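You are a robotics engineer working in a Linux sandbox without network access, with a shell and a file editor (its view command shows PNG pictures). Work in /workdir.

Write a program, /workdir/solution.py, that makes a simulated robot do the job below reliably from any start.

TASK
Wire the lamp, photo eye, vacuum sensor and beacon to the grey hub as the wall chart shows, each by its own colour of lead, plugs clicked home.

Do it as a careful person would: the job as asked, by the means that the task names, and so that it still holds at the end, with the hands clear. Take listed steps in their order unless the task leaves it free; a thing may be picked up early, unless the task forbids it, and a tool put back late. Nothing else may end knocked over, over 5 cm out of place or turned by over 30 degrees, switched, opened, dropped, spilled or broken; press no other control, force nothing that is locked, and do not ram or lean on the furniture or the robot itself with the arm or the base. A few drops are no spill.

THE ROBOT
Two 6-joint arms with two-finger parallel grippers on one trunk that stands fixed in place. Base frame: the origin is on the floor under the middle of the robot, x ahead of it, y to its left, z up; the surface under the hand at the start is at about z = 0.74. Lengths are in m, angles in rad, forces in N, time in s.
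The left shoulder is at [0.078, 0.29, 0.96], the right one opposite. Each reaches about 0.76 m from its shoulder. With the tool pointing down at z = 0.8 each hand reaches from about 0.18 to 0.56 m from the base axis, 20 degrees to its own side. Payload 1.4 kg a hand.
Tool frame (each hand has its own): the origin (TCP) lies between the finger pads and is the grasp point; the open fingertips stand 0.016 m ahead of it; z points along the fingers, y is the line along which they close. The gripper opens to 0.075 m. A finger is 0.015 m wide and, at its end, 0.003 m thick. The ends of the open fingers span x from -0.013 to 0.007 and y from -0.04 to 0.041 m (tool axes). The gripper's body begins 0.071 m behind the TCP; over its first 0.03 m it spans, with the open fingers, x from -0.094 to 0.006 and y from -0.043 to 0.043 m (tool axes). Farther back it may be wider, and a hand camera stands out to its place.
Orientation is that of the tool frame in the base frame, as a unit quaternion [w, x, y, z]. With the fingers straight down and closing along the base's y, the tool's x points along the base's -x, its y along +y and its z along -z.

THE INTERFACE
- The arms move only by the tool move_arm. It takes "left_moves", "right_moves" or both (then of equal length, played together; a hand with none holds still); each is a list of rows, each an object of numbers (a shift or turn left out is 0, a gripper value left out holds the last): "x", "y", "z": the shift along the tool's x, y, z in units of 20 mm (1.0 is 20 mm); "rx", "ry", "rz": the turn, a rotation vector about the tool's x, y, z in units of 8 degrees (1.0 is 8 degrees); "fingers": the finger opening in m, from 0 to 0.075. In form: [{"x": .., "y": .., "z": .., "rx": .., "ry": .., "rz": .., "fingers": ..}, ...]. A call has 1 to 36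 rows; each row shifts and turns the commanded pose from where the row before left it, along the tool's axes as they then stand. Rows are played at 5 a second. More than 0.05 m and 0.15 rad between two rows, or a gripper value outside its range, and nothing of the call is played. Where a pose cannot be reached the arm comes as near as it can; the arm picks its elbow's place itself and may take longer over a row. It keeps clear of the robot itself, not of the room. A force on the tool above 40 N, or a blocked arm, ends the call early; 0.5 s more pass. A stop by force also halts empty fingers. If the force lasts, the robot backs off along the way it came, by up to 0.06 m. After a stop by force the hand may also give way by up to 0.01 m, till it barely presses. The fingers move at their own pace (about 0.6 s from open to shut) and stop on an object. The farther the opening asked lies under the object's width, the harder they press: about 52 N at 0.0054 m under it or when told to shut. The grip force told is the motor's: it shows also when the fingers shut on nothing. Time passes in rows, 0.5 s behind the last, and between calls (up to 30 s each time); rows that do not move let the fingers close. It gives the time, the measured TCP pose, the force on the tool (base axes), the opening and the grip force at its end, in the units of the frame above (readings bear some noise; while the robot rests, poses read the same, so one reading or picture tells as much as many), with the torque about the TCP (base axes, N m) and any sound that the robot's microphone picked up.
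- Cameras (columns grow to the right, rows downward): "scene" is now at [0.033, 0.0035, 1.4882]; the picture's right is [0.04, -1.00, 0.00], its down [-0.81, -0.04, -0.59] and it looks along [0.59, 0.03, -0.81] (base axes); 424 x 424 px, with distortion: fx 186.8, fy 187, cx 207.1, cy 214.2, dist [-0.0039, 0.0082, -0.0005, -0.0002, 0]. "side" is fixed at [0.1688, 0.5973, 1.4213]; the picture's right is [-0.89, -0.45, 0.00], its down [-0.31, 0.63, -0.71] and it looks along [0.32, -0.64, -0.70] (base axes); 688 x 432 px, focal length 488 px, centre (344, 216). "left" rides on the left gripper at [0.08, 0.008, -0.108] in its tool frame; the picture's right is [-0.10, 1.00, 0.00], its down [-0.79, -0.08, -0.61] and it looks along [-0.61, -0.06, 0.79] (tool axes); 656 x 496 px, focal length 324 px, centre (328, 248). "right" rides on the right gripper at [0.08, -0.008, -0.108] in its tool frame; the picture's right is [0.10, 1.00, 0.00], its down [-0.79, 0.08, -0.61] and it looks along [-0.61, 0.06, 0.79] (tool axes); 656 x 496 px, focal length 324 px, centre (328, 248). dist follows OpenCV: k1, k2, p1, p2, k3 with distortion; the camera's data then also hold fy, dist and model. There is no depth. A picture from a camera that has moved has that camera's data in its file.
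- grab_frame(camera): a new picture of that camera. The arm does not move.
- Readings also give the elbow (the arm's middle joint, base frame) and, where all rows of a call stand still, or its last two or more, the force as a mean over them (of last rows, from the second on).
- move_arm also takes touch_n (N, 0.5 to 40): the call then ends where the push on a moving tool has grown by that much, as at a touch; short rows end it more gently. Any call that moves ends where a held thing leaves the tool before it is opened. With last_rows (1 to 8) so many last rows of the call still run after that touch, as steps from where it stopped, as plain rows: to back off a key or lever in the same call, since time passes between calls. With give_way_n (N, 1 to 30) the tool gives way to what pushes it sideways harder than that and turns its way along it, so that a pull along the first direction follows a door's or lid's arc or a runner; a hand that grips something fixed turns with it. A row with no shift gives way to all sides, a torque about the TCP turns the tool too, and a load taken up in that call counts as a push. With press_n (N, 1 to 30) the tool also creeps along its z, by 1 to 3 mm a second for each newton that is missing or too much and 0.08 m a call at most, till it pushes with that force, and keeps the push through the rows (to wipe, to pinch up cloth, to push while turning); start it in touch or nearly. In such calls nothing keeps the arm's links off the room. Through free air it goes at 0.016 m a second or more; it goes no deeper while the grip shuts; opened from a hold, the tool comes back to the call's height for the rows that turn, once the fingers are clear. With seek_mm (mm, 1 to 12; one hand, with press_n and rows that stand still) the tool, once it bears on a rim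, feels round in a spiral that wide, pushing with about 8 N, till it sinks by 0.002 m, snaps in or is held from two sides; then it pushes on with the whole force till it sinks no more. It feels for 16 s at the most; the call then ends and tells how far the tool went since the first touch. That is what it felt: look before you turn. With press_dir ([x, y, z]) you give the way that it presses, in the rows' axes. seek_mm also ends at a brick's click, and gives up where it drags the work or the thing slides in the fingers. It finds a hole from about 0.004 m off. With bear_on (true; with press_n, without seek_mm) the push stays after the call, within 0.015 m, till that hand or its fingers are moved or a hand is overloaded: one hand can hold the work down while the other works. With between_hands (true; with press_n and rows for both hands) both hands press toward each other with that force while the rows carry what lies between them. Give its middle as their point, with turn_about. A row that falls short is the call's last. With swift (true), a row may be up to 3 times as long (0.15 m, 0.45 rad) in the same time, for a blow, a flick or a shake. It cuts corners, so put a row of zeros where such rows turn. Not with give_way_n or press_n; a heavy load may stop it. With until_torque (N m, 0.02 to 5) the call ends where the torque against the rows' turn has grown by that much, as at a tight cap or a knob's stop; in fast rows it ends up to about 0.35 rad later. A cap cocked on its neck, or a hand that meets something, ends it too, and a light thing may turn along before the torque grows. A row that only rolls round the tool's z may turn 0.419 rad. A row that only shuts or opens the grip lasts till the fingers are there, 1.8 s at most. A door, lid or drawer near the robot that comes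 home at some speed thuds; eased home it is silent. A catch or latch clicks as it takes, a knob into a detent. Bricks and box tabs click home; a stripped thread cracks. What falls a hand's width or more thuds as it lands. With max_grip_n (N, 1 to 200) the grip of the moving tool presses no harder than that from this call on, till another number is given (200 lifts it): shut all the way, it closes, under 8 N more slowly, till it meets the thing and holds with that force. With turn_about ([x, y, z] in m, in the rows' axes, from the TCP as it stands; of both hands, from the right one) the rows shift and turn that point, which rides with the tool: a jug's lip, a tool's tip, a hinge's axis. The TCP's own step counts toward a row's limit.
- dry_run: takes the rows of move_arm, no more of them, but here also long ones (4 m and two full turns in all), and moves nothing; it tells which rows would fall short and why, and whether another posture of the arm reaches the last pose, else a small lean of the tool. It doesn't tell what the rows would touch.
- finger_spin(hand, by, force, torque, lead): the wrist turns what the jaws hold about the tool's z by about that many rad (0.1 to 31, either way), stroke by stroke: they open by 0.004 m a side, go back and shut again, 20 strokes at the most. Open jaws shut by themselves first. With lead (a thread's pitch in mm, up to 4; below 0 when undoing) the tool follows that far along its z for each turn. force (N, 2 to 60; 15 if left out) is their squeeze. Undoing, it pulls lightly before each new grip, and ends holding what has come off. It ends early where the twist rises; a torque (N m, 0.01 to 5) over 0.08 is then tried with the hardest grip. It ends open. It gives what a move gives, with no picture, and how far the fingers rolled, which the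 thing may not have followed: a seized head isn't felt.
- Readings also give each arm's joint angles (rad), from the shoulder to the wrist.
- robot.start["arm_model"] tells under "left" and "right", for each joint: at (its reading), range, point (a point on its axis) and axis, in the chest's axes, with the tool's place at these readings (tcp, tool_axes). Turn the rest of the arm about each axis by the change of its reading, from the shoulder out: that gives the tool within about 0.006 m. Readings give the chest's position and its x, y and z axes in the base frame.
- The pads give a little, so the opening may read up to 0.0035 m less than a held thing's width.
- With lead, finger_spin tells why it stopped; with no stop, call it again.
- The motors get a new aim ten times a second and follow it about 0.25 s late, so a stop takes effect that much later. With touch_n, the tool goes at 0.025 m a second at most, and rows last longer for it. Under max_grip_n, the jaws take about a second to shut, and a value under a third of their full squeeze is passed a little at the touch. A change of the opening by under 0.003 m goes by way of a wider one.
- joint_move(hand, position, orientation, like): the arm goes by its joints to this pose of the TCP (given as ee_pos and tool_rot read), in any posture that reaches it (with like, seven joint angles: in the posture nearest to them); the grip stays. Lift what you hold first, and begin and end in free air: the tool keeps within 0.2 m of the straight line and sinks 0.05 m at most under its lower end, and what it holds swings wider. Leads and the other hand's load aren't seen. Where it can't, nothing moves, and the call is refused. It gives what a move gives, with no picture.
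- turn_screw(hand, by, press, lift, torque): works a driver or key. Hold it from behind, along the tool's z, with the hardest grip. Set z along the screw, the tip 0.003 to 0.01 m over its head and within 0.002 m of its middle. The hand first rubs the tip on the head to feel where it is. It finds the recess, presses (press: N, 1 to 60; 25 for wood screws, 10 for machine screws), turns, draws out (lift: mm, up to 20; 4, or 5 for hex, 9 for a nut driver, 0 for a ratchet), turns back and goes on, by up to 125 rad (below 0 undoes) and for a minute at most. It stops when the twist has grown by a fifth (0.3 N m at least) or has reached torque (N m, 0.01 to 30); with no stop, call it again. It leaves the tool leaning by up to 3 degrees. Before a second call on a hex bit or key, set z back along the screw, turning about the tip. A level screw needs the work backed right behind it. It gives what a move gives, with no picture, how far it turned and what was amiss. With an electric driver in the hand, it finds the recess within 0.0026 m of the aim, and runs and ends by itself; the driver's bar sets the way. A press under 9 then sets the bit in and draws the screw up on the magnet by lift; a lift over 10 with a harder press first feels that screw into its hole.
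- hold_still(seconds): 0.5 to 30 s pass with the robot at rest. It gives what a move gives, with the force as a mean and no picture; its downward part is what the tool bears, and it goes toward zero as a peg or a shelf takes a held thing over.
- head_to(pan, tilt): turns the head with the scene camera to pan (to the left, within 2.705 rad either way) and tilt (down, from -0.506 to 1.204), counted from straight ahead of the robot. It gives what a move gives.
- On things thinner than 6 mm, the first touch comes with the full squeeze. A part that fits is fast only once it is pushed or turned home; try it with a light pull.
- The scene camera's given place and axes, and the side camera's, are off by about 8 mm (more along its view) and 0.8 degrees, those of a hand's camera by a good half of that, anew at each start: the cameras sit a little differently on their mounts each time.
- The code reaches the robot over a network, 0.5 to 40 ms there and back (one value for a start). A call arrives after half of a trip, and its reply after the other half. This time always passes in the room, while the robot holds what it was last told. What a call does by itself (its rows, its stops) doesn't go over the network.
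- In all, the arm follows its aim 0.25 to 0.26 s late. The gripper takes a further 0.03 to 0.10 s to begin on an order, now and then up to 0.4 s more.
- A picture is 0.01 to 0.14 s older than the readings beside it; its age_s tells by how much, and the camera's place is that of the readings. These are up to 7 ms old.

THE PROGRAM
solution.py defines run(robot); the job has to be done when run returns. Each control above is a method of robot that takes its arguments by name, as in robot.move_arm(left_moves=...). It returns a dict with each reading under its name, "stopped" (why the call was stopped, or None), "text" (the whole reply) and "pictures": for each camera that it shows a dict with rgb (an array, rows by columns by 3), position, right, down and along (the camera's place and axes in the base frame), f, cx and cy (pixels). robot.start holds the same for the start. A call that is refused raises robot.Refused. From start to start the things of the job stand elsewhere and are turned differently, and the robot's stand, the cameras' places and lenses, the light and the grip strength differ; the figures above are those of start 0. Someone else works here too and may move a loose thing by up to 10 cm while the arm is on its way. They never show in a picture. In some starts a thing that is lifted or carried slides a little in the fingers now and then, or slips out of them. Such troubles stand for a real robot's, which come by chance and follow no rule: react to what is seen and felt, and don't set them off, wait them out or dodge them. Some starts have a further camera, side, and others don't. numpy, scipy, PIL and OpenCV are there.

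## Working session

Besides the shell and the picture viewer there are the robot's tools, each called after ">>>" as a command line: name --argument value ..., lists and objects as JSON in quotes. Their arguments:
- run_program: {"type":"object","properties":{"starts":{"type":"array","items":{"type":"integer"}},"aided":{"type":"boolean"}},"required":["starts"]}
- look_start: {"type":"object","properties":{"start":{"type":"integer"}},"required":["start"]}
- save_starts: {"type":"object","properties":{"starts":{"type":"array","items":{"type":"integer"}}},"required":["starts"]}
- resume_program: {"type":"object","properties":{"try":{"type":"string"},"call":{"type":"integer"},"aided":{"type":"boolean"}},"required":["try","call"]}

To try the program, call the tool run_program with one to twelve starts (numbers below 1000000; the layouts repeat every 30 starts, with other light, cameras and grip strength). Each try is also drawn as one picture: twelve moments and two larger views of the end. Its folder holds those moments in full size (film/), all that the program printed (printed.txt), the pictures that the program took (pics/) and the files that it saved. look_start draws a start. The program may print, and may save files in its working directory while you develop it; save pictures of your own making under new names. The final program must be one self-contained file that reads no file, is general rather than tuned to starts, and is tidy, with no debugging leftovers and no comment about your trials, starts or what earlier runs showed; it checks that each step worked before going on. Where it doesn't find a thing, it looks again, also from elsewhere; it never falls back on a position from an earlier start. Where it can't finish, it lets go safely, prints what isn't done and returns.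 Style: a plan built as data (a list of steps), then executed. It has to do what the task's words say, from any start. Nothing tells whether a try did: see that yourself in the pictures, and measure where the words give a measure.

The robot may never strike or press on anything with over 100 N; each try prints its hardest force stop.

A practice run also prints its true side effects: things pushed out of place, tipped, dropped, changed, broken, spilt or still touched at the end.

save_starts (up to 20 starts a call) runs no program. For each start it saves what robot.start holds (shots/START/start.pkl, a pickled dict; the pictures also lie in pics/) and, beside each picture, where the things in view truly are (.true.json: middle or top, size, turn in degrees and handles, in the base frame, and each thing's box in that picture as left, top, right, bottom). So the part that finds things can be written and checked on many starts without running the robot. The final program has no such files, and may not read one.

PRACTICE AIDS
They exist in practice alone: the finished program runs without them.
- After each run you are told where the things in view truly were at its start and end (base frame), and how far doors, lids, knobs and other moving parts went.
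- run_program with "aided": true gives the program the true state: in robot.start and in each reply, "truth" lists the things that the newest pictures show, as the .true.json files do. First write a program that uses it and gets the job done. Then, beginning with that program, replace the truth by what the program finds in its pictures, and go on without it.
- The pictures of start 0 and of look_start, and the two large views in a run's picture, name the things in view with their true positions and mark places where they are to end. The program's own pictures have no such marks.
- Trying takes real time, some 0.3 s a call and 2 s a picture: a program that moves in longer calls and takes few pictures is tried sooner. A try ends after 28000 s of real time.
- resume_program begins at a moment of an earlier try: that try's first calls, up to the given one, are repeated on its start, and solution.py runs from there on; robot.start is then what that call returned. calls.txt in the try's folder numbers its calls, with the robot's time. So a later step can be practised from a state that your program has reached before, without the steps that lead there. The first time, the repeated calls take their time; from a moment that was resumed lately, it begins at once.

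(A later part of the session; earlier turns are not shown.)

```bash
cd /workdir && cat src/a_core.py src/b_vision.py
```

```text
"""Wire the lamp, photo eye, vacuum sensor and beacon to the hub as the wall chart shows.

The plugs lie flat and the sockets face up. So one hand picks a plug up by its front end,
the other takes it from behind and pushes it into its socket until it clicks.
"""
import itertools
import re
from contextlib import suppress
from dataclasses import dataclass, field

import cv2
import numpy as np
from scipy import ndimage
from scipy.spatial.transform import Rotation

UP = np.array([0.0, 0.0, 1.0])
TABLE = 0.74
COLOURS = ("red", "yellow", "green", "blue")

# A plug is measured along its axis from the middle of its coloured body toward the pin.
BODY_RADIUS, BODY_HALF, PIN_END, PIN_LENGTH = 0.0069, 0.0112, 0.0288, 0.008
SEATED = PIN_END - PIN_LENGTH
RING_RADIUS = 0.0085


class Setback(Exception):
    """A step did not work out and may be tried again."""


class OutOfReach(Setback):
    """The arm has gone only as far as it can."""


# ---------------------------------------------------------------- geometry

def norm(v):
    return np.linalg.norm(v, axis=-1)


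def unit(v):
    return v / np.maximum(norm(v), 1e-12)[..., None]


def dot(a, b):
    return (a * b).sum(-1)


def turn(vector):
    return Rotation.from_rotvec(vector).as_matrix()


def rotvec(matrix):
    return Rotation.from_matrix(matrix).as_rotvec()


def apply(R, v):
    return (R @ np.asarray(v)[..., None])[..., 0]


def heading(angle):
    return np.stack([np.cos(angle), np.sin(angle), 0 * angle], -1)


def grid(*axes):
    return [a.ravel() for a in np.meshgrid(*axes, indexing="ij")]


def thinned(points, spacing):
    return points[np.unique(np.round(points[:, :2] / spacing), axis=0, return_index=True)[1]]


def segment_distance(points, a, b):
    along = np.clip(dot(points - a, b - a) / dot(b - a, b - a), 0, 1)
    return norm(points - a - along[..., None] * (b - a))


def box_distance(points, low, high):
    out = np.maximum(np.subtract(low, points), points - high)
    return norm(np.maximum(out, 0)) + np.minimum(out.max(-1), 0)


# ---------------------------------------------------------------- kinematics

SIDE = {"left": -1, "right": 1}
JOINT_LOW = np.array([-2.583, -1.536, 0.30, -1.536, 0.035, -2.059])
JOINT_HIGH = np.array([3.019, 2.059, 3.054, 1.536, 3.107, 2.059])
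UPPER_ARM, FOREARM, WRIST_LINK = 0.264, 0.2523, 0.0739
ELBOW_ZERO, WRIST_ZERO = 1.811, 0.2404
WRIST = np.array([-0.0443, 0.0, -0.1664])
PAD = np.array([-0.0005, 0.0, 0.0105])
OPEN = 0.075
FINGERS_DOWN = np.diag([-1.0, 1.0, -1.0])


def arm_base(hand):
    return np.array([0.06, -0.3 * SIDE[hand], 0.96])


def inverse(hand, p, R):
    """Joint angles for tool poses."""
    side = SIDE[hand]
    wrist = p + R @ WRIST - arm_base(hand)
    azimuth = np.arctan2(wrist[..., 1], wrist[..., 0])
    out, x, z = heading(azimuth), R[..., 0], R[..., 2]
    pitch = np.arctan2(-z[..., 2], dot(z, out))
    swing = np.arcsin(np.clip(dot(z, np.cross(UP, out)), -1, 1))
    r = dot(wrist, out) - 0.02 - WRIST_LINK * np.cos(pitch)
    h = wrist[..., 2] + WRIST_LINK * np.sin(pitch)
    d, rise = np.hypot(r, h), np.arctan2(h, r)
    upper, lower = (np.arccos(np.clip((a * a + d * d - b * b) / (2 * a * d), -1, 1))
                    for a, b in ((UPPER_ARM, FOREARM), (FOREARM, UPPER_ARM)))
    shoulder = np.pi / 2 - rise - upper
    level = -out * np.sin(pitch)[..., None] - UP * np.cos(pitch)[..., None]
    roll = np.arctan2(dot(np.cross(level, x), z), dot(level, x))
    return np.stack([side * azimuth, shoulder, lower - rise - shoulder + ELBOW_ZERO,
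                     pitch - lower + rise - WRIST_ZERO, np.pi / 2 - side * swing, side * roll], -1)


def chain(hand, q):
    """Tool position and axes, and a point on each joint's axis with that axis."""
    side = SIDE[hand]
    out = heading(side * q[..., 0])
    across = np.cross(UP, out)
    _, q2, q3, q4, q5, q6 = np.moveaxis(q[..., None], -2, 0)

    def ray(dip):
        return out * np.cos(dip) - UP * np.sin(dip)

    slope = q2 + q3 - ELBOW_ZERO
    pitch, swing, roll = slope + q4 + WRIST_ZERO, side * (np.pi / 2 - q5), side * q6
    base = arm_base(hand) + 0 * out
    shoulder = base + 0.02 * out
    elbow = shoulder + UPPER_ARM * ray(q2 - np.pi / 2)
    cuff = elbow + FOREARM * ray(slope)
    wrist = cuff + WRIST_LINK * ray(pitch)
    z = ray(pitch) * np.cos(swing) + across * np.sin(swing)
    level = ray(pitch + np.pi / 2)
    x = level * np.cos(roll) + np.cross(z, level) * np.sin(roll)
    R = np.stack([x, np.cross(z, x), z], -1)
    points = np.stack([base, shoulder, elbow, cuff, wrist, wrist], -2)
    axes = np.stack([side * UP + 0 * out, across, across, across, side * level, side * z], -2)
    return wrist - R @ WRIST, R, points, axes


def forward(hand, q):
    return chain(hand, q)[:2]


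def joint_margin(q):
    return np.minimum(q - JOINT_LOW, JOINT_HIGH - q).min(-1)


def gravity_torque(hand, q):
    p, R, points, axes = chain(hand, q)
    _, shoulder, elbow, cuff, wrist, _ = np.moveaxis(points, -2, 0)
    masses = (((shoulder + elbow) / 2, 1.0, 1), (elbow, 0.4, 1), ((elbow + cuff) / 2, 0.7, 2),
              (cuff, 0.3, 2), (wrist, 0.4, 3), (p + R @ [-0.035, 0, -0.1], 0.9, 5))
    return sum(dot(np.cross(place[..., None, :] - points, -9.81 * mass * UP), axes) * (np.arange(6) <= link)
               for place, mass, link in masses)


# Balls (x, y, z, radius in the tool frame) that fill one finger and the rest of the hand.
FINGER_BALLS = np.array([
    [2, 1.3, 13, 3.5], [-4, 1.3, 13, 3.5], [2, 2, 6, 4], [-9, 2, 6, 4], [1, 3, -3, 5], [-16, 3, -2, 5],
    [-1, 4, -14, 7], [-23, 4, -12, 7], [-3, 8, -30, 10], [-20, 8, -30, 10], [-34, 6, -26, 8],
    [-6, 11, -50, 14], [-28, 11, -50, 14], [-48, 9, -42, 11], [-68, 11, -54, 12]]) / 1000
HAND_BALLS = np.array(
    [[x, y, -86, 21] for x in (-78, -44, -10) for y in (-28, 0, 28)]
    + [[-44, 0, -125, 36], [15, 0, -128, 14], [40, 0, -128, 14], [62, 0, -128, 14], [88, 0, -118, 28]]) / 1000
ARM_RADII = [0.06, 0.05, 0.045, 0.045, 0.045, 0.045, 0.04, 0.04]
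BALL_RADII = np.r_[FINGER_BALLS[:, 3], FINGER_BALLS[:, 3], HAND_BALLS[:, 3], ARM_RADII]


def hand_balls(width):
    finger = FINGER_BALLS[:, :3] + [0, width / 2, 0]
    return np.vstack([finger, finger * [1, -1, 1], HAND_BALLS[:, :3]])


def arm_balls(hand, q, width):
    p, R, points, axes = chain(hand, q)
    elbow, cuff, wrist = np.moveaxis(points[..., 2:5, :], -2, 0)
    links = [elbow + (cuff - elbow) * t for t in np.linspace(0, 1, 6)]
    links += [wrist, wrist - 0.045 * SIDE[hand] * axes[..., 4, :]]
    return np.concatenate([p[..., None, :] + hand_balls(width) @ np.swapaxes(R, -1, -2), np.stack(links, -2)], -2)


def gaps_between(mine, theirs):
    """The gap between each ball of one arm and the other arm."""
    squares = dot(mine, mine)[..., None] + dot(theirs, theirs)[..., None, :] - 2 * mine @ np.swapaxes(theirs, -1, -2)
    return (np.sqrt(abs(squares)) - BALL_RADII).min(-1) - BALL_RADII


def grasp_axes(axis, closing, angle):
    """Tool axes that close along `closing`, with `axis` turned by `angle` from z toward x."""
    angle = np.asarray(angle)[..., None]
    third = np.cross(closing, axis)
    z = axis * np.cos(angle) - third * np.sin(angle)
    return np.stack([np.cross(closing, z), closing + 0 * z, z], -1)


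# ---------------------------------------------------------------- pictures

# Hue, its tolerance and the least saturation of each lead, on OpenCV's scales.
HUES = {"red": (2, 8, 115), "yellow": (24, 6, 145), "green": (66, 14, 75), "blue": (110, 8, 105)}
FINGER_OUTLINE = np.array([[7.9, 20.8, -49.6], [6.2, 7.1, -12.3], [5.6, 2.55, 16.25], [4.7, 0.1, 15.75],
                           [-5.5, 0.1, 15.9], [-17.8, 0.05, 1.8], [-43.7, 1.7, -27.4]]) / 1000
FINGER_ROOT = np.array([[6, 1, -12], [8, 24, -70], [8, 3, -70], [-80, 2, -50], [-80, 20, -70]]) / 1000
PLUG_PROFILE = np.array([[-0.035, 0.002], [-0.0231, 0.002], [-0.023, 0.0028], [-BODY_HALF - 1e-4, 0.0044],
                         [-BODY_HALF, BODY_RADIUS], [BODY_HALF, BODY_RADIUS]]).T
# Outline samples: place along the plug, share of the way round to its limb, and rim (front 1, rear -1, none 0).
PLUG_SAMPLES = np.array(
    [(s, side, 0) for side in (1, -1) for s in np.r_[np.linspace(-0.009, 0.009, 7), np.linspace(-0.021, -0.014, 4)]]
    + [(rim * BODY_HALF, share, rim) for rim in (1, -1) for share in np.linspace(-0.85, 0.85, 11)]).T
CIRCLE = heading(np.arange(36) * np.pi / 18)
LYING_SPREADS = ([0.005, 0.005, 0.002], [0.3, 0.3, 0.03])


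@dataclass
class Plug:
    colour: str
    centre: np.ndarray
    axis: np.ndarray

    def moved(self, p, R):
        return Plug(self.colour, p + R @ self.centre, R @ self.axis)

    def seen_from(self, p, R):
        return self.moved(-R.T @ p, R.T)


def nominal_mount(hand):
    side = SIDE[hand]
    axes = [[0.0975 * side, -0.7868, -0.6094], [0.9952, 0.0773 * side, 0.0597 * side], [0, -0.6124, 0.7906]]
    return np.array([0.0798, -0.008 * side, -0.108]), turn(rotvec(axes))


def picture_axes(picture):
    return turn(rotvec(np.transpose([picture["right"], picture["down"], picture["along"]])))


class View:
    """A picture with its camera's place and axes."""

    def __init__(self, picture, place, axes):
        self.rgb = np.ascontiguousarray(picture["rgb"], np.uint8)
        self.focal, self.middle = picture["f"], np.array([picture["cx"], picture["cy"]]) - 0.5
        self.place, self.axes = place, axes
        self.free = np.ones(self.rgb.shape[:2], np.uint8)
        self.tool = None
        r, g, b = np.moveaxis(self.rgb.astype(np.float32), 2, 0)
        self.shade = {"dark": -(r + g + b) / 3, "white": np.minimum(r, np.minimum(g, 1.2 * b)), "red": r - 1.25 * g,
                      "yellow": np.minimum(r, g) - 1.35 * b, "green": g - np.maximum(r, b), "blue": b - 1.1 * g}
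        hsv = cv2.cvtColor(cv2.GaussianBlur(self.rgb, (0, 0), 0.8), cv2.COLOR_RGB2HSV)
        hue, saturation, value = np.moveaxis(hsv.astype(np.int16), 2, 0)
        self.mask = {}
        for colour, (middle, reach, least) in HUES.items():
            tint = saturation * ((abs((hue - middle + 90) % 180 - 90) < reach) & (value > 25))
            over_gleams = cv2.morphologyEx(np.uint8(tint > least), cv2.MORPH_CLOSE, np.ones((9, 9)))
            self.mask[colour] = over_gleams & (tint > 0.6 * least)

    def project(self, points):
        local = (points - self.place) @ self.axes
        return local[..., :2] / np.maximum(local[..., 2:], 1e-3) * self.focal + self.middle

    def ray(self, pixels):
        flat = (pixels - self.middle) / self.focal
        return unit(np.concatenate([flat, np.ones_like(flat[..., :1])], -1) @ self.axes.T)

    def on_level(self, pixels, z):
        ray = self.ray(pixels)
        return self.place + ray * (z - self.place[2]) / np.minimum(ray[..., 2:], -1e-3)

    def scale(self, points):
        """Pixels to the metre at these points."""
        return self.focal / np.maximum((points - self.place) @ self.axes[:, 2], 1e-3)

    def shows(self, points):
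        return sample(self.free, self.project(points), 0) > 0

    def hide(self, corners):
        hull = cv2.convexHull(np.round(self.project(corners)).astype(np.int32))
        cv2.fillConvexPoly(self.free, hull, 0)
        cv2.polylines(self.free, [hull], True, 0, 3)

    def hide_hand(self, p, R, width):
        self.tool = (p, R)
        tip = np.vstack([FINGER_OUTLINE[1:6], FINGER_ROOT[:1]])
        root = np.vstack([FINGER_OUTLINE[[0, 1, 5, 6]], FINGER_ROOT])
        for part, side in itertools.product((tip, root), (1, -1)):
            self.hide(p + (part + [0, width / 2, 0]) * [1, side, 1] @ R.T)
        self.hide(p + np.transpose(grid([0.008, -0.09], [-0.052, 0.052], [-0.056, -0.1])) @ R.T)

    def normals(self, points, tangents):
        pixels = self.project(points)
        step = unit(self.project(points + 1e-4 * tangents) - pixels)
        return pixels, step[..., ::-1] * [-1, 1]


def sample(image, pixels, order=1):
    flat = pixels.reshape(-1, 2)
    return ndimage.map_coordinates(image, [flat[:, 1], flat[:, 0]], np.float32, order).reshape(pixels.shape[:-1])


def find_edges(image, pixels, normals, reach):
    """The steepest fall of the image along each normal, and its strength."""
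    steps = np.arange(-reach - 1, reach + 1.01, 0.5)
    values = sample(image, pixels[:, None] + normals[:, None] * steps[:, None])
    fall = -ndimage.gaussian_filter1d(values, 1.6, axis=1, order=1, mode="nearest")
    best = fall[:, 1:-1].argmax(1) + 1
    before, peak, after = (fall[np.arange(len(best)), best + k] for k in (-1, 0, 1))
    shift = steps[best] + 0.5 * np.clip(0.5 * (before - after) / (before - 2 * peak + after - 1e-6), -1, 1)
    return pixels + normals * shift[:, None], peak * ((peak >= before) & (peak >= after))


def refine(misfit, x, rounds):
    """Robust least squares; the last len(x) misfits are the prior."""
    for _ in range(rounds):
        r = misfit(x)
        J = np.stack([(misfit(x + step) - r) / 1e-6 for step in 1e-6 * np.eye(len(x))], 1)
        weights = np.r_[1 / (1 + r[:-len(x)] ** 2 / 4), np.ones(len(x))]
        x = x - np.linalg.solve(J.T @ (J * weights[:, None]), J.T @ (r * weights))
    return x


def finger_edges(width):
    points, tangents = [], []
    for side in (1, -1):
        corners = (FINGER_OUTLINE + [0, width / 2, 0]) * [1, side, 1]
        for a, b, count in zip(corners, corners[1:], (10, 8, 2, 5, 4, 8)):
            points += list(np.linspace(a, b, count + 2)[1:-1])
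            tangents += [side * unit(b - a)] * count
    return np.array(points), np.array(tangents)


def fit_mount(hand, shots):
    """Where the camera sits on the hand, from pictures of the fingers, and the share of outline that fits."""
    place, axes = nominal_mount(hand)
    views = [(View(picture, place, axes), *finger_edges(width)) for picture, width in shots]
    x, spread = np.zeros(6), np.repeat([0.0045, 0.005], 3)

    def mount(x):
        for view, _, _ in views:
            view.place, view.axes = place + x[:3], turn(x[3:]) @ axes

    def misfit(x):
        mount(x)
        return np.concatenate([dot(view.project(points) - edges, normals) * 10 / reach
                               for view, points, edges, normals in found] + [x / spread])

    for reach in (40, 25, 15, 8, 4, 3):
        mount(x)
        found = []
        for view, points, tangents in views:
            pixels, normals = view.normals(points, tangents)
            edges, strength = find_edges(view.shade["dark"], pixels, normals, reach)
            found.append((view, points, edges, normals * (strength > 2)[:, None]))
        x = refine(misfit, x, 4)
    rest = misfit(x)[:-6]
    return (place + x[:3], turn(x[3:]) @ axes), np.mean((abs(rest) < 2) & (rest != 0))


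def ring_spots(view):
    """Pixels where a bright disc has a dark hole in its middle."""
    spots = []
    for level in range(60, 230, 12):
        bright = (view.shade["white"] > level).astype(np.uint8)
        contours, tree = cv2.findContours(bright, cv2.RETR_CCOMP, cv2.CHAIN_APPROX_NONE)
        for index, hole in enumerate(contours):
            parent = tree[0, index, 3]
            if parent < 0 or len(hole) < 8 or not 20 < len(contours[parent]) < 250:
                continue
            middle, size, _ = cv2.fitEllipse(contours[parent])
            area = cv2.contourArea(contours[parent])
            if (abs(area - np.pi * size[0] * size[1] / 4) < 0.04 * area
                    and norm(hole[:, 0].mean(0) - middle) < 0.08 * max(size)
                    and 0.06 * area < cv2.contourArea(hole) < 0.4 * area
                    and all(norm(spot - middle) > 4 for spot in spots)):
                spots.append(np.array(middle))
    return np.reshape(spots, (-1, 2))


def find_ring(view, guess, span):
    """The middle of a socket's white ring within `span` of the guess, or None."""
    if view.shows(guess + RING_RADIUS * CIRCLE).mean() < 0.5 or unit(view.place - guess)[2] < 0.35:
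        return None
    white = view.shade["white"]
    steps = np.arange(-span, span + 1e-4, 0.001)
    tries = guess + np.transpose(grid(steps, steps, [0]))
    inner, outer = (sample(white, view.project(tries[:, None] + (RING_RADIUS + d) * CIRCLE)) for d in (-0.001, 0.001))
    start = centre = tries[np.tanh(5 * (inner - outer) / (inner + outer + 10)).mean(1).argmax()]

    def misfit(x):
        return np.r_[4 * dot(view.project(x + RING_RADIUS * CIRCLE) - edges, normals)[good], (x - start) / 0.006]

    for reach in (3, 2):
        pixels, normals = view.normals(centre + RING_RADIUS * CIRCLE, np.cross(UP, CIRCLE))
        edges, strength = find_edges(white, pixels, normals, reach)
        good = (strength > max(2, 0.3 * np.median(strength))) & (sample(view.free, edges, 0) > 0)
        centre = refine(misfit, centre, 3)
    if (abs(misfit(centre)[:-3]) < 2).sum() < 0.55 * len(CIRCLE) or norm(centre - start) > 0.07 * norm(view.place - start):
        return None
    return view.on_level(view.project(centre), guess[2])


def plug_outline(view, centre, axis):
    """Pixels on the outline of the coloured part of plugs, with their outward normals."""
    along, share, rim = PLUG_SAMPLES
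    centre, axis = centre[..., None, :], axis[..., None, :]
    ahead = dot(view.place - centre, axis)
    toward = view.place - centre - axis * ahead[..., None]
    limb = np.arccos(BODY_RADIUS / np.maximum(norm(toward), BODY_RADIUS))
    angle = np.where((rim < 0) & (ahead < -BODY_HALF), np.pi + share * (np.pi - limb), share * limb)[..., None]
    radial = np.cos(angle) * unit(toward) + np.sin(angle) * np.cross(axis, unit(toward))
    points = centre + along[:, None] * axis + np.interp(along, *PLUG_PROFILE)[:, None] * radial
    pixels, normals = view.normals(points, np.where(rim[:, None] == 0, axis, np.cross(axis, radial)))
    outward = view.project(points + 1e-4 * np.where(rim[:, None] == 0, radial, rim[:, None] * axis)) - pixels
    return pixels, normals * np.sign(dot(normals, outward))[..., None]


def plug_covers(view, centre, axis, pixels):
    depths = norm(centre - view.place) + np.linspace(-0.035, 0.035, 71)
    points = view.place - centre + view.ray(pixels)[:, None] * depths[:, None]
    along = points @ axis
    return (dot(points, points) - along ** 2 < np.interp(along, *PLUG_PROFILE, left=0, right=0) ** 2).any(1)


def plug_scores(view, colour, centres, axes, slack):
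    """How much of each outline has the lead's colour just inside it and not just outside."""
    pixels, normals = plug_outline(view, centres, axes)
    step = normals * slack * view.scale(centres)[..., None, None]
    inside, outside = sample(view.mask[colour], pixels - step), sample(view.mask[colour], pixels + step)
    return np.where(sample(view.free, pixels - step, 0) > 0, inside - outside, 0.4).mean(-1)


def fit_plug(view, start, prior, frame, place_spread, axis_spread):
    """Fit the outline, from `start`, with the spreads of `prior` given along the frame's axes.

    Gives the plug and the share of its visible outline that fits.
    """
    spread = np.r_[place_spread, axis_spread]

    def pose(x):
        return prior.centre + frame @ x[:3], unit(prior.axis + frame @ x[3:])

    def misfit(x):
        return np.r_[dot(plug_outline(view, *pose(x))[0] - edges, normals)[good] * 4 / reach, x / spread]

    x = np.r_[(start.centre - prior.centre) @ frame, (start.axis - prior.axis) @ frame]
    for reach in (5, 3, 2):
        pixels, normals = plug_outline(view, *pose(x))
        edges, strength = find_edges(view.shade[prior.colour], pixels, normals, reach)
        visible = ~plug_covers(view, *pose(x), pixels + 1.5 * normals) & (sample(view.free, pixels - normals, 0) > 0)
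        good = visible & (strength > 1.0)
        x = refine(misfit, x, 2)
    return Plug(prior.colour, *pose(x)), (abs(misfit(x)[:-6]) < 2).sum() / max(visible.sum(), 16)


def track_plug(view, expected, reach, swing, place_spread, axis_spread):
    """Find a plug near where it is expected, turned about the vertical by up to `swing`, and tell how well it fits."""
    steps = np.arange(-reach, reach + 1e-4, 0.001)
    shifts = np.transpose(grid(steps, steps, [0])) @ view.axes.T
    angles = np.arange(-swing, swing + 1e-4, 0.1)
    axes = turn(np.outer(angles, UP)) @ expected.axis
    scores = np.array([plug_scores(view, expected.colour, expected.centre + shifts, axis, 0.0013) for axis in axes])
    k, j = np.unravel_index(np.argmax(scores - 8 * norm(shifts) - 0.2 * abs(angles)[:, None]), scores.shape)
    guess = Plug(expected.colour, expected.centre + shifts[j], axes[k])
    plug, share = fit_plug(view, guess, expected, np.eye(3), place_spread, axis_spread)
    return plug, share * (scores[k, j] > 0.4)


def stands_at(view, colour, socket):
    body = socket + 0.003 * CIRCLE + np.linspace(0.016, 0.028, 5)[:, None, None] * UP
    return sample(view.mask[colour] & view.free, view.project(body)).mean() > 0.5


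def thick_places(view, colour):
    """Places on the table in front of which this colour shows about as thick as a plug."""
    thickness = cv2.distanceTransform(view.mask[colour] & view.free, cv2.DIST_L2, 5)
    rows, columns = np.nonzero(thickness > 2.5)
    places = view.on_level(np.c_[columns, rows], TABLE + BODY_RADIUS)
    ratio = thickness[rows, columns] / (BODY_RADIUS * view.scale(places))
    return thinned(places[(ratio > 0.7) & (ratio < 2.2) & (unit(view.place - places)[:, 2] > 0.4)], 0.002)


def find_lying(view, colour, seeds):
    """Plugs of one colour that lie flat on the table at some of these places."""
    if not len(seeds):
        return []
    scores = np.array([plug_scores(view, colour, seeds, axis, 0.0016) for axis in CIRCLE])
    best, plugs = scores.max(0), []
    while best.max() > 0.45:
        index = best.argmax()
        guesses = [Plug(colour, seeds[index], way * CIRCLE[scores[:, index].argmax()]) for way in (1, -1)]
        fits = [fit_plug(view, guess, guess, np.eye(3), *LYING_SPREADS) for guess in guesses]
        merits = [share + plug_scores(view, colour, plug.centre, plug.axis, 0.0016) for plug, share in fits]
        plug = fits[np.argmax(merits)][0]
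        if max(merits) > 1.2 and all(norm(plug.centre - other.centre) > 0.011 for other in plugs):
            plugs.append(plug)
        best[norm(seeds - seeds[index]) < 0.011] = 0
    return plugs


def find_cable(view, colour):
    """Places on the table where a lead runs straight with nothing beside it, and its directions there."""
    mask = view.mask[colour] & view.free
    thickness = cv2.distanceTransform(mask, cv2.DIST_L2, 5)
    rows, columns = np.nonzero((thickness > 1) & (thickness >= cv2.dilate(thickness, None)))
    places = thinned(view.on_level(np.c_[columns, rows], TABLE + 0.004), 0.008)
    places = places[unit(view.place - places)[:, 2] > 0.7]
    runs = places[:, None, None] + CIRCLE[:18, None] * np.linspace(-0.012, 0.012, 9)[:, None]
    depth = sample(thickness, view.project(runs)).min(-1)
    directions = CIRCLE[depth.argmax(1)]
    along, across = grid([-0.006, 0, 0.006], np.r_[-16:-5:2, 6:17:2] / 1000)
    flanks = places[:, None] + directions[:, None] * along[:, None] + np.cross(UP, directions)[:, None] * across[:, None]
    good = (depth.max(1) > 0.5) & (sample(sum(view.mask.values()), view.project(flanks), 0).mean(1) < 0.04)
    return places[good], directions[good]


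def lettering(ink):
    """Writing, without the frame round it, cut to its bounds and blurred, as a vector of unit length."""
    _, parts, bounds, _ = cv2.connectedComponentsWithStats(np.uint8(ink > 0.5 * ink.max()))
    letters = np.isin(parts, np.flatnonzero((bounds[:, 3] > 10) & (bounds[:, 3] < 0.85 * len(ink))))
    x, y, width, height = cv2.boundingRect(np.uint8(letters))
    pattern = cv2.resize(np.float32(ink[y:y + height + 1, x:x + width + 1]), (96, 24), interpolation=cv2.INTER_AREA)
    pattern = cv2.GaussianBlur(pattern, (0, 0), 1.5).ravel()
    return unit(pattern - pattern.mean())


def likeness(ink, word):
    """How much some writing looks like the word."""
    drawn = [cv2.putText(np.zeros((80, 400), np.uint8), word.upper(), (10, 60), font, 2, 255, 6)
             for font in (cv2.FONT_HERSHEY_SIMPLEX, cv2.FONT_HERSHEY_COMPLEX)]
    return np.mean([lettering(pattern) @ lettering(ink) for pattern in drawn])


def chart_labels(view, middle, colour):
    """The writing at the two ends of the wall chart's line of this colour, if all of it shows."""
    rise, left = np.mgrid[0.2:-0.2:-0.001, 0.3:-0.3:-0.001]
    wall = middle + np.stack([0 * left, left, rise], -1)
    tinted = np.uint8(sample(view.mask[colour], view.project(wall), 0))
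    count, parts = cv2.connectedComponents(cv2.morphologyEx(tinted, cv2.MORPH_OPEN, np.ones((3, 21))))
    for line in (wall[parts == k] for k in range(1, count)):
        along = np.linalg.eigh(np.cov(line.T))[1][:, -1]
        along, length = -along * np.sign(along[1]), np.ptp(line @ along)
        down = np.linspace(-0.11, 0.11, 38)[:, None, None] * np.cross([1, 0, 0], along)
        labels = [view.project(line.mean(0) + length * (down + np.arange(start, end, 0.006)[:, None] * along))
                  for start, end in ((-0.87, -0.53), (0.53, 1.29))]
        if 0.14 < length < 0.2 and abs(along[2]) < 0.15 and all(sample(view.free, label, 0).all() for label in labels):
            inks = [sample(view.shade["dark"], label) for label in labels]
            yield [np.maximum(ink - np.percentile(ink, 20), 0) for ink in inks]


def read_words(labels, words):
    """Tell which of the words each label is, from some pictures of each; None unless that is clear."""
    scores = [{word: np.mean([likeness(ink, word) for ink in inks]) for word in words} for inks in labels]
    readings = sorted((sum(map(dict.get, scores, order)), order) for order in itertools.permutations(words))
    return readings[-1][1] if readings[-1][0] > readings[-2][0] + 0.1 else None
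```

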